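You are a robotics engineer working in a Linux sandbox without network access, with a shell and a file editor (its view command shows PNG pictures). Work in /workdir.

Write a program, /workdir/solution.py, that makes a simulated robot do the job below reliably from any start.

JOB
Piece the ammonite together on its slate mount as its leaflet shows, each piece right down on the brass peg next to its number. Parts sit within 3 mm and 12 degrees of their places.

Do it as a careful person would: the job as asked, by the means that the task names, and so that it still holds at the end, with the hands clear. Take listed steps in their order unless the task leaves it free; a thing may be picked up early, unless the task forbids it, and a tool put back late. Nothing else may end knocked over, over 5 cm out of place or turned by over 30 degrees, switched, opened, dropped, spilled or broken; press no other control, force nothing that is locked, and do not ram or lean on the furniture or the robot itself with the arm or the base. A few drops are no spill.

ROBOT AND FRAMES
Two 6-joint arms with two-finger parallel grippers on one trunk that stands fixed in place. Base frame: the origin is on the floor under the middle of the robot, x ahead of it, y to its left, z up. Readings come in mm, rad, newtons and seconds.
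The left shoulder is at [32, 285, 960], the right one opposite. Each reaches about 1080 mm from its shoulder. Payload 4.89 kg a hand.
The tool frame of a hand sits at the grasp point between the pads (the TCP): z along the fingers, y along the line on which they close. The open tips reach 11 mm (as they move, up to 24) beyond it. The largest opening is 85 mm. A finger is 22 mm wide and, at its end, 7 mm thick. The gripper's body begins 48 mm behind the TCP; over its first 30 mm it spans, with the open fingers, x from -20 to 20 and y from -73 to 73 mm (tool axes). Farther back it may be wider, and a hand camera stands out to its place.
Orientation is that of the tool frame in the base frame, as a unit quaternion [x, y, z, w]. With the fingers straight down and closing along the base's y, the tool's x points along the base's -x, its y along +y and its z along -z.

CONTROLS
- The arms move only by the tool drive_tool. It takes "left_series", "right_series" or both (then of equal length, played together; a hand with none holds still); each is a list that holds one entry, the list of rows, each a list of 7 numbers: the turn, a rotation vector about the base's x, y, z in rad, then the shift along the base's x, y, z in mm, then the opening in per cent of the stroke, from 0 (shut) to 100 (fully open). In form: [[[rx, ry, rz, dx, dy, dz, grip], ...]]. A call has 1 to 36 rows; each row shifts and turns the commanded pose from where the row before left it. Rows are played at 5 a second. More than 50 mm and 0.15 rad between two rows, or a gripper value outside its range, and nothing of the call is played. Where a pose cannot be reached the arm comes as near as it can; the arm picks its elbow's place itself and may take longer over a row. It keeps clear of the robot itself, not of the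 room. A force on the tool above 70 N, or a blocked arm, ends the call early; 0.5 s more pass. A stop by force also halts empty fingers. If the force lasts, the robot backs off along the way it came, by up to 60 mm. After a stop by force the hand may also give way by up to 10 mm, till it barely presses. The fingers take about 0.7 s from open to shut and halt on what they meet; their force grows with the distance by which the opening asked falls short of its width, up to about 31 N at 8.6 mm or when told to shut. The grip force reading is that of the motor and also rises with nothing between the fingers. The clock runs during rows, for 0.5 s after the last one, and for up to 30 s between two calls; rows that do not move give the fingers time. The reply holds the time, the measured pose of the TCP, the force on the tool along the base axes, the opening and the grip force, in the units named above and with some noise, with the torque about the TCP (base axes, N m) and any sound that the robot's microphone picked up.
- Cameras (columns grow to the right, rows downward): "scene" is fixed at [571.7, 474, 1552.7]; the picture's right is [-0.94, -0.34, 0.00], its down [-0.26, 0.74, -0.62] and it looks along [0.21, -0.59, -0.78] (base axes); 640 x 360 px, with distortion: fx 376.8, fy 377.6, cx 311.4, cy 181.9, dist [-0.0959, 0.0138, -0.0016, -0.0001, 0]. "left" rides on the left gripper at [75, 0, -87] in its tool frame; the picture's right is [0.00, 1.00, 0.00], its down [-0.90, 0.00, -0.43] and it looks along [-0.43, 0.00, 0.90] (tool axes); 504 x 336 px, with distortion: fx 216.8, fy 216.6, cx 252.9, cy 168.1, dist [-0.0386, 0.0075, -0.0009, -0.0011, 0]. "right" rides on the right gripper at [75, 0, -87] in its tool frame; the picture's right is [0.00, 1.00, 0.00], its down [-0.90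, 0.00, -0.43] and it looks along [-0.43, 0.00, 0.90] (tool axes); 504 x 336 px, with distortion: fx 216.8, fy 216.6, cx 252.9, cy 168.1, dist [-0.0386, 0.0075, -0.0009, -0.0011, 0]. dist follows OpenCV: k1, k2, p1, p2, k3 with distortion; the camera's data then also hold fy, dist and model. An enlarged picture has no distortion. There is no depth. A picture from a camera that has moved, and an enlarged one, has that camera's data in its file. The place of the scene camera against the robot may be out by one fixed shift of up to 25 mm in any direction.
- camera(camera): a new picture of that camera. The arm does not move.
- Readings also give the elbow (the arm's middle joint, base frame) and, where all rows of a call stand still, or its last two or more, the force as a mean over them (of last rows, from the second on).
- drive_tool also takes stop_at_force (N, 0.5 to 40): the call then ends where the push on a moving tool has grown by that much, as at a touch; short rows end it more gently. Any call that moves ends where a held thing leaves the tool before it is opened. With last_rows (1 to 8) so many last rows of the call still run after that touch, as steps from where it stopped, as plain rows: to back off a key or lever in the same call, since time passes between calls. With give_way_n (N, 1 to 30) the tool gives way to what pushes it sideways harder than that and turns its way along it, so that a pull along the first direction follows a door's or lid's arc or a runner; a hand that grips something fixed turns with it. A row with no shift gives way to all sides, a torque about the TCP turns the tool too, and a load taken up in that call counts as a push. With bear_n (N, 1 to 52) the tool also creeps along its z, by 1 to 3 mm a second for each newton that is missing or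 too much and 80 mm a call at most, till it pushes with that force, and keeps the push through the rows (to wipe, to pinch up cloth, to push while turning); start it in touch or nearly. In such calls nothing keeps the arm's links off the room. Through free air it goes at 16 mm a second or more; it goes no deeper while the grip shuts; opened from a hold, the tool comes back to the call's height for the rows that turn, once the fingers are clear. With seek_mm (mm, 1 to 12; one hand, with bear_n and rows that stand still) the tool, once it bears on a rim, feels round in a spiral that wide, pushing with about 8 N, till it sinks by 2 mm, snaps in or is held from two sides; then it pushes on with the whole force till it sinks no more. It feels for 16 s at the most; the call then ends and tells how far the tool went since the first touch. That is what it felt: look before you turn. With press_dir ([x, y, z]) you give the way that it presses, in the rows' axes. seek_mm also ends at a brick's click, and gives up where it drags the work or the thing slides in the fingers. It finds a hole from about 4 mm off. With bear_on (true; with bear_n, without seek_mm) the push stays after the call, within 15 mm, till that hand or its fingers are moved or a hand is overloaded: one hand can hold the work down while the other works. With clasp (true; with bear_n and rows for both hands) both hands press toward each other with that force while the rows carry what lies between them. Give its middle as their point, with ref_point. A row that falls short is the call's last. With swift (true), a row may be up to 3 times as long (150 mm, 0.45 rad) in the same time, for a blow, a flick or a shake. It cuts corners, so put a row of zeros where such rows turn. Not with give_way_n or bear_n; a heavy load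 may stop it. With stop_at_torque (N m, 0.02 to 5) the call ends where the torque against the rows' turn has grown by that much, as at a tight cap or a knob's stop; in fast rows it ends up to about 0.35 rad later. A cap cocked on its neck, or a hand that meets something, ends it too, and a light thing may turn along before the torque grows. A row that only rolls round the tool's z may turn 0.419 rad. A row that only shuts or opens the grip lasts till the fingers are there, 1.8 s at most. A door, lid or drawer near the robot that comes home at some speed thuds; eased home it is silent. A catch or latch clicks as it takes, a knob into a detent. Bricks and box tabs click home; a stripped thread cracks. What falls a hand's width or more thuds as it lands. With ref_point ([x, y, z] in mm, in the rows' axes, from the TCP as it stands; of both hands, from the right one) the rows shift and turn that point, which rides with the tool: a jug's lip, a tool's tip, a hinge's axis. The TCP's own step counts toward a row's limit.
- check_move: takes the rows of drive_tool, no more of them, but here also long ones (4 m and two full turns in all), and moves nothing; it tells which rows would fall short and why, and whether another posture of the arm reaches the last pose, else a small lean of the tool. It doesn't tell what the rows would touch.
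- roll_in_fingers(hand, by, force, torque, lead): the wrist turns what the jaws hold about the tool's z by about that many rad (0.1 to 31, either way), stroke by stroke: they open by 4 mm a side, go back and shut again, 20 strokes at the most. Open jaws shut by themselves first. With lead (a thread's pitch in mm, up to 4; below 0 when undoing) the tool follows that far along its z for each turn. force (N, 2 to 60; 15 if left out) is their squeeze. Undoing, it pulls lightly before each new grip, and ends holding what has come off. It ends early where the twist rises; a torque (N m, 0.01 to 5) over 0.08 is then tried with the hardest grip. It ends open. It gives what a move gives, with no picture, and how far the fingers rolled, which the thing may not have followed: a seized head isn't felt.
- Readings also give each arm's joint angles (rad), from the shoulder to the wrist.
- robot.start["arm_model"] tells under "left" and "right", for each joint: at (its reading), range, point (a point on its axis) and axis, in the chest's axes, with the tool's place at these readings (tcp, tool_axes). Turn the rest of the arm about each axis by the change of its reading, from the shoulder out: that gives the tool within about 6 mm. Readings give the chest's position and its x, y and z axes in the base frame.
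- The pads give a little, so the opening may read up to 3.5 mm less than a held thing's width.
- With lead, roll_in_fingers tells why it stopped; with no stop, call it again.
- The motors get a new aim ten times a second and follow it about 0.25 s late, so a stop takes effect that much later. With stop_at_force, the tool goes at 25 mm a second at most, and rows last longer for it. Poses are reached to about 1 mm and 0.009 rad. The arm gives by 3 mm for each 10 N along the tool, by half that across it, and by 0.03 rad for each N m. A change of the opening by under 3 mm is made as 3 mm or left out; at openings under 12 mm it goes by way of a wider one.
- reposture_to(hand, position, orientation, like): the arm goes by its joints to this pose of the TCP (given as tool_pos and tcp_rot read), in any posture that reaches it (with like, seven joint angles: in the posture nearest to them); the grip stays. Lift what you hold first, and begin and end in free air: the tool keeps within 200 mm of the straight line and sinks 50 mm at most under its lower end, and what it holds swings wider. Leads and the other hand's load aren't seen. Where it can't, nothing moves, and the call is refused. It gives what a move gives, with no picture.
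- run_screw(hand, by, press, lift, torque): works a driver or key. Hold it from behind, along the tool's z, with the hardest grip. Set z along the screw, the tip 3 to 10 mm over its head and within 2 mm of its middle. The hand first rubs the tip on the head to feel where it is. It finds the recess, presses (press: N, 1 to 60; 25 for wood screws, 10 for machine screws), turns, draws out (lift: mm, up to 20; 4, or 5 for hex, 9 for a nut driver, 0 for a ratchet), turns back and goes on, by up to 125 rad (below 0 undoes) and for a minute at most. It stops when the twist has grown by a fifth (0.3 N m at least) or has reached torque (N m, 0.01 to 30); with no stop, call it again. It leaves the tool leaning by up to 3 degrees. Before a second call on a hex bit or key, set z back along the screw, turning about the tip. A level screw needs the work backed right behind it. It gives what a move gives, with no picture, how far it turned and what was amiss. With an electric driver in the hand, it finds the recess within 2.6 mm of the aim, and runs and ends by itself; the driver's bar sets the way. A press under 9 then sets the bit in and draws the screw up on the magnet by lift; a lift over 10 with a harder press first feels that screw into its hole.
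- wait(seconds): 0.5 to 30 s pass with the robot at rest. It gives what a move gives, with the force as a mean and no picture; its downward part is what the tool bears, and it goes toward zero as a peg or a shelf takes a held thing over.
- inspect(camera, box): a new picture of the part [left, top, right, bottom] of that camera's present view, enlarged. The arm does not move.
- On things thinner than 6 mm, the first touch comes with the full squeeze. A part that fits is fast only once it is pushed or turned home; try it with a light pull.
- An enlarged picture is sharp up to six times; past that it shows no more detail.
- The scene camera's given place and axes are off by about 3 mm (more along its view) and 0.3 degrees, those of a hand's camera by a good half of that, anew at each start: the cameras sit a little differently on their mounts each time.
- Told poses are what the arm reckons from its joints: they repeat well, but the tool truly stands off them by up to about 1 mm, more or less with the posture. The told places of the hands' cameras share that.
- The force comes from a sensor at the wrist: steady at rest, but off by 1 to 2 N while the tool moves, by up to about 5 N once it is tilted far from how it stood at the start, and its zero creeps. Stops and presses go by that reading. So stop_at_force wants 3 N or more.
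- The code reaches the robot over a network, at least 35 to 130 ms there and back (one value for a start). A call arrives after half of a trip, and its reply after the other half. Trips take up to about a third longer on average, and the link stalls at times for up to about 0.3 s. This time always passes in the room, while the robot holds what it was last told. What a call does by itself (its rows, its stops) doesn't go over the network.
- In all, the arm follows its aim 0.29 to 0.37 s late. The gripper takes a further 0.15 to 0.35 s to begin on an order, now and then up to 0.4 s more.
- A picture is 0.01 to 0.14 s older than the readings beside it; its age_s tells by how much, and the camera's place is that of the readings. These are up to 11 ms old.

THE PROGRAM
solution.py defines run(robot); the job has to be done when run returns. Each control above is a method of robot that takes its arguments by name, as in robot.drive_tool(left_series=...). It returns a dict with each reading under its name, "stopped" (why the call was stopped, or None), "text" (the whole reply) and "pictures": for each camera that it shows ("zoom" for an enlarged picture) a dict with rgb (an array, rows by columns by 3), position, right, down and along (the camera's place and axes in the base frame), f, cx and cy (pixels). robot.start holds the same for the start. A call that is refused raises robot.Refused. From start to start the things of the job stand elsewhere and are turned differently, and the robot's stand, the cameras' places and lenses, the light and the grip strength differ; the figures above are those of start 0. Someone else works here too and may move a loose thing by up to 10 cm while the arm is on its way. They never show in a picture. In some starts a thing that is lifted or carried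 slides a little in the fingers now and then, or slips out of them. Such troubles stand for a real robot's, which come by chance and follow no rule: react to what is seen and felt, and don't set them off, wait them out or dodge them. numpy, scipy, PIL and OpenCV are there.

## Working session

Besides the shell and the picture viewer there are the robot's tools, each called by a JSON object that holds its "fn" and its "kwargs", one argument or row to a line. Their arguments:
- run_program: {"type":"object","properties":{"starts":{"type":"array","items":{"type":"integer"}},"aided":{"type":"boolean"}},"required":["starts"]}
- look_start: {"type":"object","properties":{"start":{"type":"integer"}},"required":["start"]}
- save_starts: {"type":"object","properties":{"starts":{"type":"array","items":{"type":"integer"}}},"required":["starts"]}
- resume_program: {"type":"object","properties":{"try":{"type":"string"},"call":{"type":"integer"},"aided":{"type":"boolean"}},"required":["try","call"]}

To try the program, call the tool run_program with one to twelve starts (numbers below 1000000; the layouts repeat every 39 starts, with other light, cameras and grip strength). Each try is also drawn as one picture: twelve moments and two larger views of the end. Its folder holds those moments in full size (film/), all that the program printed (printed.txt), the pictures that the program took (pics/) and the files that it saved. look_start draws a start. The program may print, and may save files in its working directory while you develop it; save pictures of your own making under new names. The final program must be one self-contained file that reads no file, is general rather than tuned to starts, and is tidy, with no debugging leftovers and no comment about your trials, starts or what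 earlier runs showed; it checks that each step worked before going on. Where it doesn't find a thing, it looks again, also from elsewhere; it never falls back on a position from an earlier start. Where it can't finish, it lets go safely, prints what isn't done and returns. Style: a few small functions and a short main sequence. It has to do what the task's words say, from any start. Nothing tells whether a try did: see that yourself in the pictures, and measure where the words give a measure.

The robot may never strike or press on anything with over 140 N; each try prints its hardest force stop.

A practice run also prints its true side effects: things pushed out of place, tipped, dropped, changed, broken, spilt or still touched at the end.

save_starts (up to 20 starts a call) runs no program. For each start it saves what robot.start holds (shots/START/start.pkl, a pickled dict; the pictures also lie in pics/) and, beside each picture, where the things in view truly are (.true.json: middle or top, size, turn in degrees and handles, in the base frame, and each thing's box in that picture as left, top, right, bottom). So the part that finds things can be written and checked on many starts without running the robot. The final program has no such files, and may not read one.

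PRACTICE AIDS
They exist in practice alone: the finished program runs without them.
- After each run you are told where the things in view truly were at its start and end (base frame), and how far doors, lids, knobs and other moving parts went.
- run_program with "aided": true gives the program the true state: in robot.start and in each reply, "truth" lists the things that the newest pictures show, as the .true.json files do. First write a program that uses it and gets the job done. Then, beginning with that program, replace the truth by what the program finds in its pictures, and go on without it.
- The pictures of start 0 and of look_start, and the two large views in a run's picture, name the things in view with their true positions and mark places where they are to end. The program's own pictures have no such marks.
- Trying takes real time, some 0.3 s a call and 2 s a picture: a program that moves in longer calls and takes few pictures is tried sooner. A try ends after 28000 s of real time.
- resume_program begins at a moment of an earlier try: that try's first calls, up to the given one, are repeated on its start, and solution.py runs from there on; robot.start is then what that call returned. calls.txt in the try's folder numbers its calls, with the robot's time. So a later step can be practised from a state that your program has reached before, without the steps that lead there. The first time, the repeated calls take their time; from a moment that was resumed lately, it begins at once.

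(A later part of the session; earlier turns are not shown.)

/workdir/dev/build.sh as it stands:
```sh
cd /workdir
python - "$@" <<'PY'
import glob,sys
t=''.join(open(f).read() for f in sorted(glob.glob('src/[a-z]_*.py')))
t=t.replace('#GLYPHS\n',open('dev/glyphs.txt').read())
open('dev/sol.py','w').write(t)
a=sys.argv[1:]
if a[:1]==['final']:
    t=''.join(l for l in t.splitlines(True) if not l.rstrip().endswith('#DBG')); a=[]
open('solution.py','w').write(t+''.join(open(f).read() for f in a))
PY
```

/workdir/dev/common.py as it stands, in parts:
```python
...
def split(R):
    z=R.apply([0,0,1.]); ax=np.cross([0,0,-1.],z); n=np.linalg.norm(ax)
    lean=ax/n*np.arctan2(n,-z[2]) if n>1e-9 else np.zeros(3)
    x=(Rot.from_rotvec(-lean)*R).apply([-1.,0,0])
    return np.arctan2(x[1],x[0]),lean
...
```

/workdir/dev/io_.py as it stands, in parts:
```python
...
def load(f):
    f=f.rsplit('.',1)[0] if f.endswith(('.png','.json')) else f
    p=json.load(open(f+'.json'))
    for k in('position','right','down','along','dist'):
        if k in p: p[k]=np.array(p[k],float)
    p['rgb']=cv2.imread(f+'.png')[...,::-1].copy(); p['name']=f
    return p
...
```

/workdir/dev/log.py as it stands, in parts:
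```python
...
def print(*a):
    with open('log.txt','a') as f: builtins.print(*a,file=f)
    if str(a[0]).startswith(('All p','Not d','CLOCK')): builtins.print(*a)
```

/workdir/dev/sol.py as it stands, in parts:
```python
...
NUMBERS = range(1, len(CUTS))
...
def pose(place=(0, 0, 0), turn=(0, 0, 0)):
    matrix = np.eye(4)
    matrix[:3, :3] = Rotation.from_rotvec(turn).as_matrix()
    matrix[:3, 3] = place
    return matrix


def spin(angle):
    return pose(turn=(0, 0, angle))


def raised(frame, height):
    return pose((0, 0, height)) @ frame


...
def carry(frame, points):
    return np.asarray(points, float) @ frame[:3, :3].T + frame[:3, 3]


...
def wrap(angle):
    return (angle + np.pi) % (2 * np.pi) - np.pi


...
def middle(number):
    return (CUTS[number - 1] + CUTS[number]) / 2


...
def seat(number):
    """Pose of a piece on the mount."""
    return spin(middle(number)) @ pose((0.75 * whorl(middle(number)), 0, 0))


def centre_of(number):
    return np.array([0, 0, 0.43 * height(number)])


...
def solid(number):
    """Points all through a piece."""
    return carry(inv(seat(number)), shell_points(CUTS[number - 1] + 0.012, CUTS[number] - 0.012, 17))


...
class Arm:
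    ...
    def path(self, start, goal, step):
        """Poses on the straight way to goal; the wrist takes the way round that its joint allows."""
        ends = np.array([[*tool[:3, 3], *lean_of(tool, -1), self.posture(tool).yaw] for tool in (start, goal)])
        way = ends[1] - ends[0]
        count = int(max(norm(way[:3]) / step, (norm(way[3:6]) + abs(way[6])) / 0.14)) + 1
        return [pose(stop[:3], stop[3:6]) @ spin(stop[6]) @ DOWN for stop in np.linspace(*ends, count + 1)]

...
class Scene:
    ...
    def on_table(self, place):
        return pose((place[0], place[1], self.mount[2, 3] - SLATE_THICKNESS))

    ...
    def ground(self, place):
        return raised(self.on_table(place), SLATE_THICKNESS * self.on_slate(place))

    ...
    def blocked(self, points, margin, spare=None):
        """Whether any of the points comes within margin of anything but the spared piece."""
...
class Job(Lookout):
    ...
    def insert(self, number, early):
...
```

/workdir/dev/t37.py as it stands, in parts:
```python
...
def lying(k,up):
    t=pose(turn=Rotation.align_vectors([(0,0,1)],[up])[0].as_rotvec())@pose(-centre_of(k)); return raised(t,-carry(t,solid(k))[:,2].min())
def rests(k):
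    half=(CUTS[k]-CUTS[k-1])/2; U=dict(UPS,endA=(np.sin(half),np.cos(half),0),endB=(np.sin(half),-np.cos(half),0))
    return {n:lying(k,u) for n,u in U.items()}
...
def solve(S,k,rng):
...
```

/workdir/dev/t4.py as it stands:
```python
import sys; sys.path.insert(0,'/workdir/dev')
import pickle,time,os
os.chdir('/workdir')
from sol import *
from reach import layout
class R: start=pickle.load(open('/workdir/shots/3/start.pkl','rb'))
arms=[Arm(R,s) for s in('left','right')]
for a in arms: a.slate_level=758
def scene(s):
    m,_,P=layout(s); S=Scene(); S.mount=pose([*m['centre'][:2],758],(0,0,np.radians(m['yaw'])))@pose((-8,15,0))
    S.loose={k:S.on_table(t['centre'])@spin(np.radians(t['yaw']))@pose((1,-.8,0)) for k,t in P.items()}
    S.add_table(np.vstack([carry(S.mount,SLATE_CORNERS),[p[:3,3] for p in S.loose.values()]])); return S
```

```bash
kill 2381 2382; cd /workdir/dev; export OMP_NUM_THREADS=1 OPENBLAS_NUM_THREADS=1; cat > t38.py <<'E'
from t37 import *
def far(seed):
    rng=np.random.default_rng(seed)
    while 1:
        s=int(rng.integers(0,36)); S=scene(s); ks=[k for k,p in S.loose.items() if p[0,3]>1000]
        if ks: break
    k=int(rng.choice(ks)); j=str(rng.choice(['endA','endB','wall','wall','back','shoulder','shoulder']))
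    home=S.loose[k][:3,3]; S.fitted=set(range(1,k)); [S.loose.pop(i,None) for i in range(1,k+1)]
    while 1:
        u=rng.uniform(.75,1); at=home*u+(1-u)*S.mount[:3,3]+rng.normal(0,12,3)
        p=S.ground(at)@spin(rng.uniform(0,7))@pose(turn=rng.normal(0,.015,3))@rests(k)[j]
        if not S.blocked(carry(raised(p,3),solid(k)),1,k): break
    S.loose[k]=p; S.unread={k}
    return S,k,rng,f'{seed} s{s} k{k} {j} {p[:3,3].round()}'
def askew(seed):
    rng=np.random.default_rng(seed)
    s=int(rng.integers(0,36)); S=scene(s); k=int(rng.integers(1,15))
    S.fitted=set(range(1,k)); [S.loose.pop(i,None) for i in range(1,k+1)]
    while 1:
        at=carry(S.mount,[rng.uniform(-135,150),rng.uniform(-145,115),0]); best=None
        for _ in range(6):
            up=rng.normal(size=3); p=S.on_table(at)@spin(rng.uniform(0,7))@lying(k,up/norm(up)); p=raised(p,60)
            while not S.blocked(carry(p,solid(k)),0,k): p=raised(p,-1)
            c=carry(p,centre_of(k))[2]
            if best is None or c<best[0]: best=(c,p,carry(p,solid(k))[:,2].min()-S.ground(at)[2,3])
        if best[2]>0.5 or S.blocked(carry(raised(best[1],6),solid(k)),5,k): break
    S.loose[k]=p=best[1]; S.unread={k}
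    return S,k,rng,f'{seed} s{s} k{k} at {carry(inv(S.mount),p[:3,3]).round()} up {p[2,:3].round(1)}'
if __name__=='__main__':
    f=globals()[sys.argv[1]]
    for seed in (range(*map(int,sys.argv[2].split(':'))) if ':' in sys.argv[2] else map(int,sys.argv[2:])):
        S,k,rng,text=f(seed); print(text,solve(S,k,rng),flush=True)
E
(timeout 560 python t38.py far 0:60 > /tmp/n1.log 2>&1 & timeout 560 python t38.py askew 0:60 > /tmp/n2.log 2>&1; wait); cat /tmp/n1.log; echo; cat /tmp/n2.log
```

```text
0 s9 k4 endA [991. 157. 752.] l walls c1.7 up+23 1s > seat
1 s5 k4 shoulder [1006.  258.  759.] l slant[0.6,-0.0,-0.8] c5.5 endB+23 4s > l walls c3.9 up+23 6s > seat
2 s9 k4 wall [981. 212. 753.] l faces c2.8 endA+23 4s > r walls c1.7 up+23 11s > seat
3 s29 k7 endA [1063. -358.  757.] r faces c3.5 endA+0 4s > l walls c1.5 up+23 10s > seat
4 s33 k7 shoulder [1027. -242.  763.] r slant[0.6,-0.1,-0.8] c4.8 endB+23 3s > l walls c2.8 up+23 6s > seat
5 s24 k7 shoulder [1016. -314.  763.] r slant[-0.7,0.0,0.7] c6.7 endA+23 3s > l walls c1.4 up+23 10s > seat
6 s16 k7 wall [1006. -327.  756.] r faces c5.4 endB+23 4s > l walls c3.7 up+23 7s > seat
7 s24 k7 shoulder [ 989. -316.  764.] r slant[-0.6,-0.1,0.8] c8.2 endB+23 3s > l walls c3.6 up+23 7s > seat
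8 s11 k7 endB [999. -93. 758.] r faces c1.9 endB+0 3s > l walls c3.6 up+23 6s > seat
9 s10 k4 back [1024.  226.  763.] l walls c2.4 endB+23 5s > l walls c3.8 up+23 5s > seat
10 s9 k4 shoulder [983. 165. 759.] l slant[-0.7,-0.0,0.7] c14.0 endB+23 4s > l walls c3.9 up+23 5s > seat
11 s4 k7 endA [1035. -153.  758.] r walls c3.2 up+23 2s > seat
12 s9 k13 shoulder [ 992. -207.  774.] r ends c9.3 up+23 5s > seat
13 s32 k7 shoulder [1095. -265.  764.] r ends c5.5 shoulder+7 4s > l slant[-0.7,-0.0,0.7] c4.7 endA+23 7s > l walls c1.3 up+23 12s > seat
14 s5 k4 shoulder [983. 232. 759.] l slant[0.6,-0.0,-0.8] c5.3 endB+23 5s > l walls c3.6 up+23 8s > seat
15 s33 k7 back [ 999. -229.  767.] r walls c1.2 endB+23 6s > l walls c3.7 up+23 6s > seat
16 s29 k7 wall [1055. -306.  756.] r ends c5.4 wall+4 3s > r ends c4.3 up+23 6s > seat
17 s3 k7 wall [1000. -206.  756.] r ends c6.2 up+23 5s > seat
18 s32 k7 wall [1102. -259.  756.] r ends c12.2 up+11 5s > seat
19 s33 k7 wall [ 994. -173.  756.] r ends c4.5 up+23 3s > seat
20 s32 k7 endB [1096. -238.  758.] r faces c5.2 wall+22 4s > l ends c4.5 up+23 6s > seat
21 s10 k13 wall [1076. -144.  764.] r ends c8.7 up+0 6s > seat
22 s23 k4 shoulder [1006.  255.  759.] l slant[-0.7,0.0,0.7] c13.5 endB+23 4s > l walls c3.6 up+23 6s > seat
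23 s24 k7 wall [ 945. -259.  756.] r faces c4.9 endA+23 4s > l walls c1.5 up+23 10s > seat
24 s11 k7 shoulder [1011.  -88.  763.] r slant[-0.7,0.0,0.7] c7.5 endB+23 3s > l walls c3.6 up+23 6s > seat
25 s5 k4 shoulder [957. 252. 759.] l slant[-0.6,0.1,0.8] c3.7 endA+23 5s > l walls c1.6 up+23 11s > seat
26 s8 k7 wall [1021. -317.  756.] r faces c3.7 endA+23 3s > l walls c1.3 up+23 11s > seat
27 s0 k13 back [1001. -212.  777.] r slant[0.9,0.5,-0.0] c7.3 endA+23 5s > l walls c0.5 up+23 13s > seat
28 s23 k13 endB [ 998. -161.  762.] r walls c2.2 up+23 4s > seat
29 s33 k7 endA [1001. -185.  758.] r walls c1.4 up+23 5s > seat
30 s3 k7 shoulder [1040. -247.  763.] r slant[0.6,-0.0,-0.8] c3.1 endA+23 4s > l walls c1.4 up+23 12s > seat
31 s32 k7 wall [1060. -243.  756.] r ends c6.0 wall+4 3s > l ends c4.5 up+23 6s > seat
32 s5 k4 shoulder [995. 253. 759.] l slant[0.6,-0.0,-0.8] c2.1 endA+23 4s > r walls c1.6 up+23 10s > seat
33 s29 k7 shoulder [1054. -325.  764.] r faces c5.7 wall+4 3s > l ends c4.7 up+23 5s > seat
34 s0 k13 endA [ 998. -174.  762.] r walls c4.0 up+23 5s > seat
35 s3 k7 shoulder [1058. -219.  764.] r faces c5.7 wall+4 4s > l ends c5.2 up+23 7s > seat
36 s32 k7 shoulder [1085. -256.  764.] r slant[-0.6,0.1,0.8] c4.6 endA+11 3s > l walls c1.5 up+23 11s > seat
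37 s5 k4 back [988. 286. 763.] l walls c0.5 endA+23 6s > l walls c2.5 up+23 10s > seat
38 s8 k7 wall [ 984. -261.  756.] r ends c5.5 wall+4 3s > l ends c6.3 up+23 6s > seat
39 s35 k7 endB [1011.  -80.  757.] r walls c4.6 up+23 2s > seat
40 s0 k13 back [1023. -242.  777.] r walls c1.8 endA+11 7s > l walls c0.5 up+23 13s > seat
41 s23 k13 shoulder [ 996. -124.  774.] r ends c5.6 up+23 4s > seat
42 s3 k13 back [1029. -164.  777.] r walls c6.8 endA+0 5s > l walls c0.5 up+23 16s > seat
43 s23 k6 endA [972. -16. 753.] l walls c3.0 up+23 5s > seat
44 s24 k7 endA [ 993. -241.  758.] r walls c1.5 up+23 5s > seat
45 s33 k7 back [1003. -186.  767.] r walls c4.5 endA+23 5s > l walls c1.4 up+23 11s > seat
46 s32 k7 endB [1058. -235.  758.] r walls c6.8 endB+0 3s > l walls c3.6 up+23 7s > l walls c-0.9 up+0 1s > seat
47 s3 k13 wall [ 975. -151.  764.] r faces c9.1 up+23 5s > seat
48 s4 k7 wall [1016. -144.  756.] r ends c7.1 wall+4 3s > r ends c10.4 up+23 5s > seat
49 s32 k7 back [1038. -220.  767.] r walls c1.3 endB+23 5s > l walls c2.9 up+23 7s > seat
50 s28 k7 shoulder [1033. -281.  764.] r slant[-0.7,0.0,0.7] c7.6 endB+23 3s > l walls c3.7 up+23 5s > seat
51 s33 k7 shoulder [ 995. -173.  764.] r slant[0.6,-0.1,-0.8] c3.8 endB+23 3s > l walls c3.6 up+23 6s > seat
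52 s9 k7 wall [1039. -322.  756.] r ends c6.9 wall+4 3s > l ends c4.9 up+23 6s > seat

0 s30 k9 at [ -61. -145.    9.] up [ 0.2 -0.8  0.6] l walls c1.1 up+11 1s > seat
1 s17 k8 at [ 125. -102.   19.] up [ 0.6 -0.8 -0.2] r walls c5.4 up+23 8s > seat
2 s30 k4 at [  21. -128.   13.] up [-0.6  0.1 -0.8] l faces c7.0 endA+23 7s > l walls c1.6 up+23 8s > seat
3 s29 k2 at [  90. -134.   -0.] up [0.7 0.1 0.8] l ends c1.7 up+0 1s > seat
4 s26 k14 at [ 27. 111.  17.] up [ 0.1 -1.   0.1] r faces c4.5 up+23 8s > seat
5 s24 k12 at [138. -27.  24.] up [-0.   1.  -0.3] l walls c1.8 up+23 10s > seat
6 s16 k8 at [-38. -42.  15.] up [-0.1  0.6  0.8] r walls c0.6 up+0 1s > seat
7 s34 k9 at [-76.  99.   6.] up [-0.4  0.1  0.9] l walls c1.8 up+0 2s > seat
8 s25 k5 at [142. -59.  -3.] up [-0.   0.5  0.9] l walls c0.1 up+0 1s > seat
9 s15 k13 at [-59.  16.  40.] up [ 0.2 -0.4  0.9] l walls c0.4 up+0 2s > seat
10 s27 k14 at [-70.  64.  38.] up [-0.5  0.1 -0.8] l slant[0.7,0.6,-0.5] c11.8 endA+23 10s > l walls c0.3 up+23 15s > seat
11 s4 k2 at [13.  8. 25.] up [-0.6 -0.4 -0.7] l slant[0.9,-0.1,-0.5] c4.7 endB+23 6s > l walls c6.6 up+23 5s > seat
12 s22 k4 at [125. -96.  12.] up [ 0.3 -1.   0.1] r walls c2.2 up+23 6s > seat
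13 s32 k13 at [-16. -34.  68.] up [ 0.4  0.2 -0.9] l walls c2.2 endA+11 11s > l walls c0.6 up+23 15s > seat
14 s5 k12 at [-22.  46.  42.] up [ 0.2 -0.8  0.5] l walls c0.7 up+11 2s > seat
15 s33 k10 at [ 36. -84.  34.] up [ 0.3  0.2 -0.9] l walls c0.7 endA+23 17s > l walls c0.2 up+23 2s > seat
16 s19 k8 at [ -22. -114.   18.] up [ 0.5  0.9 -0.2] l walls c2.1 up+23 11s > seat
17 s26 k12 at [-78.  -1.  24.] up [0.1 0.7 0.7] l walls c-0.6 up+11 2s > seat
18 s32 k6 at [17.  3. 31.] up [ 1.  -0.2  0.1] r ends c5.1 up+23 9s > seat
19 s21 k6 at [135. -39.  18.] up [-0.9 -0.1 -0.4] l ends c4.7 up+23 7s > seat
20 s32 k4 at [-61. -51.  13.] up [-1.   0.  -0.1] l ends c5.7 up+23 6s > seat
21 s10 k11 at [39. 38. 29.] up [ 0.  -0.2  1. ] r walls c0.1 up+0 3s > seat
22 s27 k6 at [ 5. 59. 13.] up [ 0.5 -0.8  0.4] r walls c7.7 up+0 5s > seat
23 s1 k10 at [-54.  27.  57.] up [ 0.6  0.7 -0.4] l walls c3.9 up+23 9s > seat
24 s13 k5 at [-27.   8.  27.] up [-0.2  0.8  0.6] r walls c0.9 up+11 1s > seat
25 s18 k3 at [-68.  46.  16.] up [-0.9  0.2 -0.3] l faces c5.0 endA+23 5s > l walls c2.2 up+23 7s > seat
26 s31 k7 at [ -74. -137.   14.] up [0.4 0.9 0.2] l walls c1.7 up+23 9s > seat
27 s0 k10 at [111.  98.   9.] up [-0.7  0.6  0.4] r ends c5.6 up+11 5s > seat
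28 s23 k12 at [-51.  94.   0.] up [-0.8  0.2  0.5] l ends c4.2 up+23 2s > seat
29 s33 k1 at [13. -6. 26.] up [-0.6  0.2 -0.8] l slant[-0.8,-0.0,0.6] c4.9 endA+23 8s > l walls c2.0 up+23 7s > seat
30 s3 k4 at [ -13. -120.    0.] up [-0.1 -0.1  1. ] l walls c0.1 up+0 1s > seat
31 s19 k13 at [-100.   50.   24.] up [0.2 1.  0. ] l walls c3.6 up+23 16s > seat
32 s31 k3 at [ 23. -54.  18.] up [-0.7  0.7 -0.2] r slant[0.6,0.8,0.1] c8.2 up+23 5s > seat
33 s31 k7 at [-13. -16.  47.] up [-0.1 -0.3 -0.9] r walls c2.9 endA+23 10s > r walls c1.3 up+23 10s > seat
34 s2 k1 at [-131.   24.    1.] up [-0.1  0.2 -1. ] l ends c9.0 endA+23 6s > l walls c2.2 up+23 6s > seat
35 s3 k5 at [-2. 94. 24.] up [-0.4 -0.1 -0.9] l walls c4.3 endA+23 4s > l walls c1.6 up+23 9s > seat
36 s13 k3 at [-137. -114.  -12.] up [0.3 0.2 0.9] l ends c2.9 up+0 1s > seat
37 s5 k10 at [  41. -132.   20.] up [ 1.  -0.3 -0.1] l ends c2.4 up+23 12s > seat
38 s8 k7 at [-55.  39.  23.] up [-0.8  0.2 -0.6] l slant[-0.4,-0.9,-0.0] c10.4 up+23 4s > seat
39 s35 k8 at [ 62. -13.  15.] up [0.4 0.9 0.1] l walls c1.6 up+23 1s > seat
40 s20 k11 at [65. 97.  3.] up [0.3 0.  1. ] r ends c1.8 up+0 2s > seat
41 s23 k14 at [-70.  83.  19.] up [-0.3  0.8  0.6] l walls c2.5 up+23 2s > seat
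42 s3 k11 at [-10.  70.  19.] up [0.6 0.  0.8] l ends c2.6 up+11 2s > seat
43 s18 k10 at [-113. -143.   14.] up [ 0.  -0.7  0.7] l walls c-0.2 up+11 1s > seat
44 s24 k2 at [-57. -33.  10.] up [ 0.3 -0.9  0.4] l walls c3.0 up+23 1s > seat
45 s33 k9 at [24. 51. 56.] up [ 0.6 -0.3 -0.8] r walls c5.7 endA+23 10s > r walls c0.8 up+23 13s > seat
46 s18 k13 at [  4. -94.  70.] up [ 0.1  0.4 -0.9] l walls c-0.3 endA+23 15s > l walls c0.5 up+23 14s > seat
47 s3 k11 at [66. 52. 36.] up [ 0.5  0.2 -0.8] r ends c4.0 endA+23 7s > l walls c0.6 up+23 13s > seat
48 s4 k6 at [35. -0. 37.] up [ 0.3 -0.9 -0. ] l walls c2.3 up+23 8s > seat
49 s1 k6 at [ 28. -38.  22.] up [0.3 0.7 0.7] l walls c0.6 up+0 1s > seat
50 s28 k12 at [ 1. 51. 32.] up [-0.3 -0.3  0.9] r walls c0.9 up+0 2s > seat
51 s13 k14 at [-43. -70.  33.] up [-0.3 -0.5  0.8] r walls c0.7 up+0 2s > seat
52 s34 k9 at [ 34. -10.  27.] up [-0.1  0.4  0.9] l walls c0.1 up+0 2s > seat
53 s27 k1 at [ 74. -65.  20.] up [ 0.9  0.2 -0.5] l ends c5.5 up+23 8s > seat
54 s11 k4 at [132. -78.   5.] up [-0.3 -0.6  0.8] r walls c0.5 up+11 1s > seat
55 s34 k12 at [-75. -53.  25.] up [-0.5  0.8  0.3] l walls c2.6 up+23 2s > seat
56 s13 k11 at [-122.  110.   -4.] up [0.5 0.2 0.8] l ends c2.7 up+0 2s > seat
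57 s2 k10 at [ 3. 68. 30.] up [-0.4  0.3  0.8] l walls c1.9 up+0 2s > seat
58 s18 k5 at [ -11. -139.   14.] up [-0.6  0.6 -0.5] r slant[0.7,0.7,-0.1] c7.7 up+23 6s > seat
59 s28 k9 at [57. 98. 27.] up [-0.8  0.1 -0.7] l faces c6.4 endA+23 5s > l walls c0.7 up+23 10s > seat
```

```bash
cd /workdir; bash dev/build.sh final; python -c "import solution; print('ok')"; awk 'length>120{print FILENAME": "FNR": "length}' solution.py; grep -n -E "DBG|open\(|truth|pickle|builtins|cdist|describe" solution.py; diff dev/sol_023.py solution.py; md5sum solution.py; cp solution.py dev/sol_026.py
```

```text
ok
698a699,708
> def reaching_round(number, piece, axes, depths):
>     """Poses of the fingers' ends, each with its cost, that close along these axes and come from above."""
>     for (cost, axis), side, pitch, cant in product(axes, (0, 1), range(0, 360, 10), (-10, 0, 10)):
>         tips = axis @ stance(side, pitch, cant)
>         lean = np.degrees(np.arccos(np.clip(-piece[2, :3] @ tips[:3, 2], -1, 1)))
>         for shift, depth in product((-7, 0, 7), depths) if lean < 55 else ():
>             off_centre = abs(carry(inv(tips), centre_of(number))[0] - shift)
>             yield tips @ pose((shift, 0, depth)), cost + lean / 10 + abs(cant) / 5 + off_centre / 10 - depth / 7
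> 
> 
700c710
<     """Grasps from above on a piece that may lie any way up; best first.
---
>     """Grasps by the walls, the faces or the ends of a piece that may lie any way up; best first.
709,716c719,738
<     found = []
<     for (cost, axis), side, pitch, cant in product(axes, (0, 1), range(0, 360, 10), (-10, 0, 10)):
<         tips = axis @ stance(side, pitch, cant)
<         lean = np.degrees(norm(lean_of(piece @ tips, -1)))
<         for shift, depth in product((-7, 0, 7), (0, 3, 7)) if lean < 55 else ():
<             off_centre = abs(carry(inv(tips), centre_of(number))[0] - shift)
<             found.append(grasp(number, tips @ pose((shift, 0, depth)),
<                                cost + lean / 10 + abs(cant) / 5 + off_centre / 10 + (7 - depth) / 7))
---
>     found = [grasp(number, tips, cost) for tips, cost in reaching_round(number, piece, axes, (0, 3, 7))]
>     return sorted(found, key=lambda hold: hold.cost)
> 
> 
> def slipperiness(number, tips):
>     """How steeply a grasp's width shrinks as the piece slides out of it, or turns in it either way."""
>     points = carry(inv(tips), solid(number))
>     beyond = np.maximum(np.abs(points[:, 0]) - 11, points[:, 2])
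>     held = points[beyond < 0]
>     width = np.ptp(held[:, 1])
>     turned = np.ptp(held[:, 1, None, None] * np.cos(0.3) + held[:, ::2, None] * np.sin([-0.3, 0.3]), axis=0).min(1)
>     return (np.ptp(points[beyond < 6, 1]) - width) / 12 + (1 - turned / width).clip(0).sum() / 0.3
> 
> 
> def slanting_grasps(number, piece):
>     """Grasps on any two opposite spots of a piece that will hold, for when it lies askew; best first."""
>     level = pose(centre_of(number), -turn_of(piece))
>     axes = [(0, level @ spin(yaw)) for yaw in np.radians(range(0, 180, 15))]
>     rated = [(tips, cost, slipperiness(number, tips)) for tips, cost in reaching_round(number, piece, axes, (3, 6, 10))]
>     found = [grasp(number, tips, cost + 20 * slope) for tips, cost, slope in rated if slope < 0.4]
719a742,747
> def resting(number, up):
>     """The pose of a piece that lies on the table with this direction of its own frame pointing up."""
>     turn = pose(turn=Rotation.align_vectors([(0, 0, 1)], [up])[0].as_rotvec()) @ pose(-centre_of(number))
>     return raised(turn, -carry(turn, solid(number))[:, 2].min())
> 
> 
721c749
<     """The ways in which a piece can lie on the table: upright, on either end, and on its outer wall."""
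---
>     """The firm ways in which a piece can lie on the table: upright, on either end, and on its outer wall."""
724,726c752
<     turns = [pose(turn=Rotation.align_vectors([(0, 0, 1)], [up])[0].as_rotvec()) @ pose(-centre_of(number))
<              for up in ups]
<     return [raised(turn, -carry(turn, solid(number))[:, 2].min()) for turn in turns]
---
>     return [resting(number, up) for up in ups]
928,929c954,955
<         fetching = ((arm, hold) for hold in fetching_grasps(number, piece) for arm in arms
<                     if self.opening_for(arm, number, hold, piece))
---
>         fetching = ((arm, hold) for grasps in (fetching_grasps, slanting_grasps) for hold in grasps(number, piece)
>                     for arm in arms if self.opening_for(arm, number, hold, piece))
937c963
<         """An arm and grasp out of holds, and a free place for the piece: upright, or else on another side."""
---
>         """An arm and grasp out of holds, and a free place for the piece: upright, on another side, or as it lies."""
941c967
<         for rest, (arm, hold) in product([upright, *sides], holds):
---
>         for rest, (arm, hold) in product([upright, *sides, resting(number, piece[2, :3])], holds):
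1eed1c2e3dab11de56262e2373182e29  solution.py
```

{"fn": "run_program", "kwargs": {
  "starts": [36,37,38,40]
}}

```text
start 36: the program ran to its end; ended at 1006 s after 573 calls; force stops 0; side effects: none; picture: runs/026_start36/film.png
truly, at the start (base frame, mm): slate mount middle [809.0, 62.0, 754.0], turned -87.0 degrees; ammonite piece middle [838.0, -126.0, 750.0], turned -59.0 degrees; ammonite piece middle [968.0, 331.0, 750.0], turned -160.0 degrees; ammonite piece middle [650.0, -261.0, 751.0], turned 174.0 degrees; ammonite piece middle [1001.0, 159.0, 751.0], turned 162.0 degrees; ammonite piece middle [643.0, 342.0, 752.0], turned 96.0 degrees; ammonite piece middle [748.0, -172.0, 753.0], turned -160.0 degrees; ammonite piece middle [872.0, -232.0, 754.0], turned 96.0 degrees; ammonite piece middle [636.0, 148.0, 754.0], turned -139.0 degrees; ammonite piece middle [788.0, -257.0, 755.0], turned 172.0 degrees; ammonite piece middle [861.0, 276.0, 756.0], turned -137.0 degrees; ammonite piece middle [637.0, -65.0, 757.0], turned 50.0 degrees; ammonite piece middle [774.0, 363.0, 758.0], turned -133.0 degrees; ammonite piece middle [916.0, -158.0, 759.0], turned -47.0 degrees; ammonite piece middle [648.0, 247.0, 760.0], turned -143.0 degrees
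truly, at the end (base frame, mm): slate mount middle [809.0, 62.0, 754.0], turned -87.0 degrees; ammonite piece middle [820.0, 99.0, 768.0], turned 91.0 degrees; ammonite piece middle [798.0, 90.0, 768.0], turned 142.0 degrees; ammonite piece middle [789.0, 65.0, 769.0], turned -173.0 degrees; ammonite piece middle [800.0, 40.0, 769.0], turned -128.0 degrees; ammonite piece middle [826.0, 30.0, 770.0], turned -86.0 degrees; ammonite piece middle [855.0, 39.0, 771.0], turned -46.0 degrees; ammonite piece middle [871.0, 65.0, 772.0], turned -8.0 degrees; ammonite piece middle [868.0, 97.0, 772.0], turned 30.0 degrees; ammonite piece middle [844.0, 121.0, 773.0], turned 66.0 degrees; ammonite piece middle [810.0, 130.0, 774.0], turned 101.0 degrees; ammonite piece middle [777.0, 115.0, 775.0], turned 135.0 degrees; ammonite piece middle [755.0, 83.0, 776.0], turned 169.0 degrees; ammonite piece middle [755.0, 45.0, 777.0], turned -160.0 degrees; ammonite piece middle [777.0, 8.0, 778.0], turned -127.0 degrees
Setback: the left hand did not get where it was sent: stopped in row 18 (left hand): the held thing left the tool; the commanded pose is now the measured one
All pieces are on their pegs.

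start 37: the program ran to its end; ended at 1069 s after 628 calls; force stops 0; side effects: none; picture: runs/026_start37/film.png
truly, at the start (base frame, mm): slate mount middle [813.0, 20.0, 754.0], turned -95.0 degrees; ammonite piece middle [780.0, -170.0, 750.0], turned -111.0 degrees; ammonite piece middle [821.0, 350.0, 750.0], turned -175.0 degrees; ammonite piece middle [707.0, -347.0, 751.0], turned 92.0 degrees; ammonite piece middle [918.0, 200.0, 751.0], turned -144.0 degrees; ammonite piece middle [669.0, 300.0, 752.0], turned -144.0 degrees; ammonite piece middle [850.0, -216.0, 753.0], turned -137.0 degrees; ammonite piece middle [1027.0, -321.0, 754.0], turned 58.0 degrees; ammonite piece middle [643.0, 88.0, 754.0], turned 160.0 degrees; ammonite piece middle [881.0, -291.0, 755.0], turned -158.0 degrees; ammonite piece middle [833.0, 228.0, 756.0], turned 169.0 degrees; ammonite piece middle [665.0, -212.0, 757.0], turned -67.0 degrees; ammonite piece middle [763.0, 309.0, 758.0], turned 115.0 degrees; ammonite piece middle [928.0, -208.0, 759.0], turned 115.0 degrees; ammonite piece middle [666.0, 205.0, 760.0], turned -154.0 degrees
truly, at the end (base frame, mm): slate mount middle [813.0, 20.0, 754.0], turned -95.0 degrees; ammonite piece middle [828.0, 56.0, 768.0], turned 82.0 degrees; ammonite piece middle [805.0, 50.0, 768.0], turned 134.0 degrees; ammonite piece middle [793.0, 27.0, 769.0], turned -180.0 degrees; ammonite piece middle [801.0, 1.0, 769.0], turned -136.0 degrees; ammonite piece middle [825.0, -14.0, 770.0], turned -93.0 degrees; ammonite piece middle [854.0, -9.0, 771.0], turned -53.0 degrees; ammonite piece middle [874.0, 16.0, 772.0], turned -15.0 degrees; ammonite piece middle [876.0, 47.0, 772.0], turned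 22.0 degrees; ammonite piece middle [855.0, 75.0, 773.0], turned 59.0 degrees; ammonite piece middle [822.0, 87.0, 774.0], turned 94.0 degrees; ammonite piece middle [787.0, 77.0, 775.0], turned 125.0 degrees; ammonite piece middle [762.0, 49.0, 776.0], turned 161.0 degrees; ammonite piece middle [758.0, 10.0, 777.0], turned -167.0 degrees; ammonite piece middle [774.0, -28.0, 778.0], turned -136.0 degrees
Setback: the left hand did not get where it was sent: stopped in row 8 (left hand): the held thing left the tool; the commanded pose is now the measured one
Setback: the left hand did not get where it was sent: stopped in row 10 (left hand): the held thing left the tool; the commanded pose is now the measured one
All pieces are on their pegs.

start 38: the program ran to its end; ended at 994 s after 570 calls; force stops 0; side effects: none; picture: runs/026_start38/film.png
truly, at the start (base frame, mm): slate mount middle [752.0, -27.0, 754.0], turned -87.0 degrees; ammonite piece middle [741.0, -195.0, 750.0], turned 67.0 degrees; ammonite piece middle [876.0, 291.0, 750.0], turned 171.0 degrees; ammonite piece middle [642.0, -402.0, 751.0], turned 54.0 degrees; ammonite piece middle [976.0, 99.0, 751.0], turned 119.0 degrees; ammonite piece middle [673.0, 315.0, 752.0], turned -158.0 degrees; ammonite piece middle [934.0, -105.0, 753.0], turned -74.0 degrees; ammonite piece middle [1045.0, -389.0, 754.0], turned 67.0 degrees; ammonite piece middle [798.0, 144.0, 754.0], turned -149.0 degrees; ammonite piece middle [758.0, -282.0, 755.0], turned -61.0 degrees; ammonite piece middle [868.0, 178.0, 756.0], turned 180.0 degrees; ammonite piece middle [636.0, -231.0, 757.0], turned 39.0 degrees; ammonite piece middle [743.0, 267.0, 758.0], turned 90.0 degrees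; ammonite piece middle [844.0, -282.0, 759.0], turned -160.0 degrees; ammonite piece middle [670.0, 173.0, 760.0], turned -146.0 degrees
truly, at the end (base frame, mm): slate mount middle [753.0, -27.0, 754.0], turned -87.0 degrees; ammonite piece middle [763.0, 10.0, 768.0], turned 93.0 degrees; ammonite piece middle [741.0, 1.0, 768.0], turned 144.0 degrees; ammonite piece middle [732.0, -24.0, 769.0], turned -175.0 degrees; ammonite piece middle [743.0, -49.0, 769.0], turned -128.0 degrees; ammonite piece middle [770.0, -59.0, 770.0], turned -86.0 degrees; ammonite piece middle [799.0, -50.0, 771.0], turned -46.0 degrees; ammonite piece middle [814.0, -23.0, 772.0], turned -7.0 degrees; ammonite piece middle [811.0, 9.0, 772.0], turned 31.0 degrees; ammonite piece middle [787.0, 33.0, 773.0], turned 67.0 degrees; ammonite piece middle [753.0, 41.0, 774.0], turned 102.0 degrees; ammonite piece middle [719.0, 26.0, 775.0], turned 136.0 degrees; ammonite piece middle [698.0, -5.0, 776.0], turned 169.0 degrees; ammonite piece middle [699.0, -45.0, 777.0], turned -159.0 degrees; ammonite piece middle [720.0, -81.0, 778.0], turned -127.0 degrees
Setback: the fingers did not get hold of piece 6
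All pieces are on their pegs.

start 40: the program ran to its end; ended at 945 s after 557 calls; force stops 0; side effects: none; picture: runs/026_start40/film.png
truly, at the start (base frame, mm): slate mount middle [811.0, 102.0, 754.0], turned -86.0 degrees; ammonite piece middle [730.0, -103.0, 750.0], turned 126.0 degrees; ammonite piece middle [935.0, 338.0, 750.0], turned -147.0 degrees; ammonite piece middle [659.0, -249.0, 751.0], turned 148.0 degrees; ammonite piece middle [977.0, 180.0, 751.0], turned -143.0 degrees; ammonite piece middle [695.0, 412.0, 752.0], turned -5.0 degrees; ammonite piece middle [841.0, -128.0, 753.0], turned -167.0 degrees; ammonite piece middle [930.0, -228.0, 754.0], turned -149.0 degrees; ammonite piece middle [749.0, 283.0, 754.0], turned 167.0 degrees; ammonite piece middle [774.0, -231.0, 755.0], turned 128.0 degrees; ammonite piece middle [831.0, 287.0, 756.0], turned -142.0 degrees; ammonite piece middle [636.0, -106.0, 757.0], turned 154.0 degrees; ammonite piece middle [775.0, 427.0, 758.0], turned -172.0 degrees; ammonite piece middle [984.0, -22.0, 759.0], turned -92.0 degrees; ammonite piece middle [659.0, 288.0, 760.0], turned -157.0 degrees
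truly, at the end (base frame, mm): slate mount middle [812.0, 102.0, 754.0], turned -86.0 degrees; ammonite piece middle [821.0, 140.0, 768.0], turned 95.0 degrees; ammonite piece middle [800.0, 130.0, 768.0], turned 143.0 degrees; ammonite piece middle [791.0, 105.0, 769.0], turned -172.0 degrees; ammonite piece middle [803.0, 81.0, 769.0], turned -127.0 degrees; ammonite piece middle [829.0, 70.0, 770.0], turned -85.0 degrees; ammonite piece middle [858.0, 80.0, 771.0], turned -45.0 degrees; ammonite piece middle [872.0, 106.0, 772.0], turned -7.0 degrees; ammonite piece middle [869.0, 139.0, 772.0], turned 31.0 degrees; ammonite piece middle [846.0, 162.0, 773.0], turned 67.0 degrees; ammonite piece middle [811.0, 170.0, 774.0], turned 102.0 degrees; ammonite piece middle [778.0, 154.0, 775.0], turned 136.0 degrees; ammonite piece middle [758.0, 123.0, 776.0], turned 169.0 degrees; ammonite piece middle [758.0, 84.0, 777.0], turned -159.0 degrees; ammonite piece middle [780.0, 48.0, 778.0], turned -126.0 degrees
All pieces are on their pegs.
```

```bash
cd /workdir; md5sum solution.py; export OMP_NUM_THREADS=1 OPENBLAS_NUM_THREADS=1; cat > dev/ends.txt <<'E'
36: 809 62 754 -87; 820 99 768 91; 798 90 768 142; 789 65 769 -173; 800 40 769 -128; 826 30 770 -86; 855 39 771 -46; 871 65 772 -8; 868 97 772 30; 844 121 773 66; 810 130 774 101; 777 115 775 135; 755 83 776 169; 755 45 777 -160; 777 8 778 -127
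37: 813 20 754 -95; 828 56 768 82; 805 50 768 134; 793 27 769 -180; 801 1 769 -136; 825 -14 770 -93; 854 -9 771 -53; 874 16 772 -15; 876 47 772 22; 855 75 773 59; 822 87 774 94; 787 77 775 125; 762 49 776 161; 758 10 777 -167; 774 -28 778 -136
38: 753 -27 754 -87; 763 10 768 93; 741 1 768 144; 732 -24 769 -175; 743 -49 769 -128; 770 -59 770 -86; 799 -50 771 -46; 814 -23 772 -7; 811 9 772 31; 787 33 773 67; 753 41 774 102; 719 26 775 136; 698 -5 776 169; 699 -45 777 -159; 720 -81 778 -127
40: 812 102 754 -86; 821 140 768 95; 800 130 768 143; 791 105 769 -172; 803 81 769 -127; 829 70 770 -85; 858 80 771 -45; 872 106 772 -7; 869 139 772 31; 846 162 773 67; 811 170 774 102; 778 154 775 136; 758 123 776 169; 758 84 777 -159; 780 48 778 -126
E
cat > dev/judge.py <<'E'
import sys; sys.path.insert(0,'/workdir/dev')
from sol import *
def box(k):
    p=solid(k); return (p.min(0)+p.max(0))/2
for l in open('/workdir/dev/ends.txt'):
    s,r=l.split(':'); R=np.array([x.split() for x in r.split(';')],float)
    M=pose([*R[0,:2],758],(0,0,np.radians(R[0,3])))@pose((-8,15,0))
    d=np.array([R[k,:3]-carry(M@seat(k),box(k)) for k in NUMBERS]); a=[np.degrees(wrap(np.radians(R[k,3]-R[0,3])-middle(k))) for k in NUMBERS]
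    print(s,len(R)-1,'pieces; worst sideways %.1f mm, height %.1f mm, turn %.0f deg'%(norm(d[:,:2],axis=1).max(),np.abs(d[:,2]).max(),np.abs(a).max()))
E
python dev/judge.py; python - <<'E'
import json,glob,os,numpy as np
fs=sorted(glob.glob('runs/026_start38/pics/*_zoom.json'),key=lambda f:int(os.path.basename(f).split('_')[0]))
for f in fs:
    j=json.load(open(f)); k=int(os.path.basename(f).split('_')[0])
    p=np.array(j['position']); a=np.array(j['along']); t=p+a*(760-p[2])/a[2]
    if 235<k<325 or k>550: print(k,p.round(),t[:2].round(),round(j['f']))
E
```

```text
1eed1c2e3dab11de56262e2373182e29  solution.py
36 14 pieces; worst sideways 1.4 mm, height 0.6 mm, turn 4 deg
37 14 pieces; worst sideways 1.9 mm, height 0.6 mm, turn 5 deg
38 14 pieces; worst sideways 2.2 mm, height 0.6 mm, turn 3 deg
40 14 pieces; worst sideways 2.3 mm, height 0.6 mm, turn 1 deg
236 [966. 125. 934.] [888.  96.] 372
239 [965. 125. 885.] [911. 104.] 980
243 [965. 124. 864.] [918. 106.] 848
248 [694.  -8. 892.] [737. -55.] 838
249 [694.  -8. 892.] [737. -55.] 339
252 [692.   6. 886.] [733. -38.] 339
253 [692.   6. 886.] [733. -38.] 838
256 [693.   6. 877.] [730. -35.] 838
259 [693.   6. 899.] [738. -43.] 966
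262 [654. 390. 931.] [674. 309.] 366
265 [654. 390. 885.] [670. 331.] 954
269 [654. 389. 865.] [668. 340.] 818
273 [707. -63. 895.] [771. -68.] 818
274 [707. -63. 895.] [771. -67.] 349
279 [696. -54. 887.] [757. -59.] 344
280 [696. -54. 887.] [757. -59.] 818
284 [696. -56. 877.] [751. -58.] 818
287 [697. -55. 901.] [763. -58.] 954
293 [ 842. -121.  920.] [ 950. -103.] 366
301 [792. -32. 997.] [728.   6.] 323
302 [792. -32. 997.] [728.   5.] 305
303 [792. -32. 997.] [728.   5.] 1280
304 [792. -32. 997.] [728.   5.] 1280
305 [792. -32. 997.] [728.   5.] 1278
306 [792. -32. 997.] [728.   5.] 1274
307 [792. -32. 997.] [728.   5.] 1260
308 [792. -32. 997.] [728.   5.] 1256
311 [765.   9. 998.] [765. -64.] 323
312 [765.   9. 998.] [765. -64.] 303
313 [765.   9. 998.] [765. -64.] 1276
315 [738. -35. 995.] [802.   0.] 321
316 [738. -35. 995.] [802.   0.] 305
317 [738. -35. 995.] [802.   0.] 1274
319 [ 790. -118. 1037.] [ 905. -118.] 520
321 [ 861. -210.  930.] [ 955. -187.] 374
323 [ 861. -210.  883.] [ 928. -193.] 953
552 [ 816. -211.  901.] [ 842. -274.] 803
556 [ 820. -210.  873.] [ 840. -261.] 646
559 [668.  15. 898.] [691. -48.] 652
560 [668.  15. 898.] [691. -48.] 357
563 [673.  27. 895.] [698. -34.] 360
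564 [673.  27. 895.] [698. -34.] 652
567 [673.  27. 885.] [695. -29.] 652
570 [670.  26. 919.] [699. -46.] 803
575 [635. 241. 932.] [674. 170.] 368
577 [637. 241. 904.] [668. 181.] 794
582 [637. 240. 872.] [661. 193.] 628
585 [668. -43. 934.] [ 727. -100.] 634
586 [668. -43. 934.] [ 727. -100.] 429
593 [666. -29. 895.] [713. -73.] 361
594 [666. -29. 895.] [713. -73.] 634
601 [666. -29. 885.] [708. -70.] 634
604 [666. -30. 921.] [720. -81.] 794
608 [767. -47. 997.] [769.  26.] 322
609 [767. -47. 997.] [769.  26.] 305
610 [767. -47. 997.] [769.  26.] 1280
611 [767. -47. 997.] [769.  26.] 1278
612 [767. -47. 997.] [769.  26.] 1270
613 [767. -47. 997.] [769.  26.] 1260
614 [767. -47. 997.] [769.  26.] 1260
615 [767. -47. 997.] [769.  26.] 1262
616 [767. -47. 997.] [769.  26.] 1270
617 [767. -47. 997.] [769.  26.] 1278
618 [767. -47. 997.] [769.  26.] 1278
619 [767. -47. 997.] [769.  26.] 1278
620 [767. -47. 997.] [769.  26.] 1251
621 [767. -47. 997.] [769.  26.] 1162
622 [767. -47. 997.] [769.  26.] 1044
623 [767. -47. 997.] [769.  26.] 958
```

```bash
cd /workdir && md5sum solution.py && wc solution.py && cat dev/ends.txt && cat dev/judge.py && ls runs | tail -20
```

```text
1eed1c2e3dab11de56262e2373182e29  solution.py
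 1368  8181 67665 solution.py
36: 809 62 754 -87; 820 99 768 91; 798 90 768 142; 789 65 769 -173; 800 40 769 -128; 826 30 770 -86; 855 39 771 -46; 871 65 772 -8; 868 97 772 30; 844 121 773 66; 810 130 774 101; 777 115 775 135; 755 83 776 169; 755 45 777 -160; 777 8 778 -127
37: 813 20 754 -95; 828 56 768 82; 805 50 768 134; 793 27 769 -180; 801 1 769 -136; 825 -14 770 -93; 854 -9 771 -53; 874 16 772 -15; 876 47 772 22; 855 75 773 59; 822 87 774 94; 787 77 775 125; 762 49 776 161; 758 10 777 -167; 774 -28 778 -136
38: 753 -27 754 -87; 763 10 768 93; 741 1 768 144; 732 -24 769 -175; 743 -49 769 -128; 770 -59 770 -86; 799 -50 771 -46; 814 -23 772 -7; 811 9 772 31; 787 33 773 67; 753 41 774 102; 719 26 775 136; 698 -5 776 169; 699 -45 777 -159; 720 -81 778 -127
40: 812 102 754 -86; 821 140 768 95; 800 130 768 143; 791 105 769 -172; 803 81 769 -127; 829 70 770 -85; 858 80 771 -45; 872 106 772 -7; 869 139 772 31; 846 162 773 67; 811 170 774 102; 778 154 775 136; 758 123 776 169; 758 84 777 -159; 780 48 778 -126
import sys; sys.path.insert(0,'/workdir/dev')
from sol import *
def box(k):
    p=solid(k); return (p.min(0)+p.max(0))/2
for l in open('/workdir/dev/ends.txt'):
    s,r=l.split(':'); R=np.array([x.split() for x in r.split(';')],float)
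    M=pose([*R[0,:2],758],(0,0,np.radians(R[0,3])))@pose((-8,15,0))
    d=np.array([R[k,:3]-carry(M@seat(k),box(k)) for k in NUMBERS]); a=[np.degrees(wrap(np.radians(R[k,3]-R[0,3])-middle(k))) for k in NUMBERS]
    print(s,len(R)-1,'pieces; worst sideways %.1f mm, height %.1f mm, turn %.0f deg'%(norm(d[:,:2],axis=1).max(),np.abs(d[:,2]).max(),np.abs(a).max()))
018_start0
018_start17
018_start25
018_start5
019_start22
019_start7
020_start29
020_start30
020_start31
020_start32
022_start31
023_start33
023_start34
023_start35
025_start12
025_start34
026_start36
026_start37
026_start38
026_start40
```

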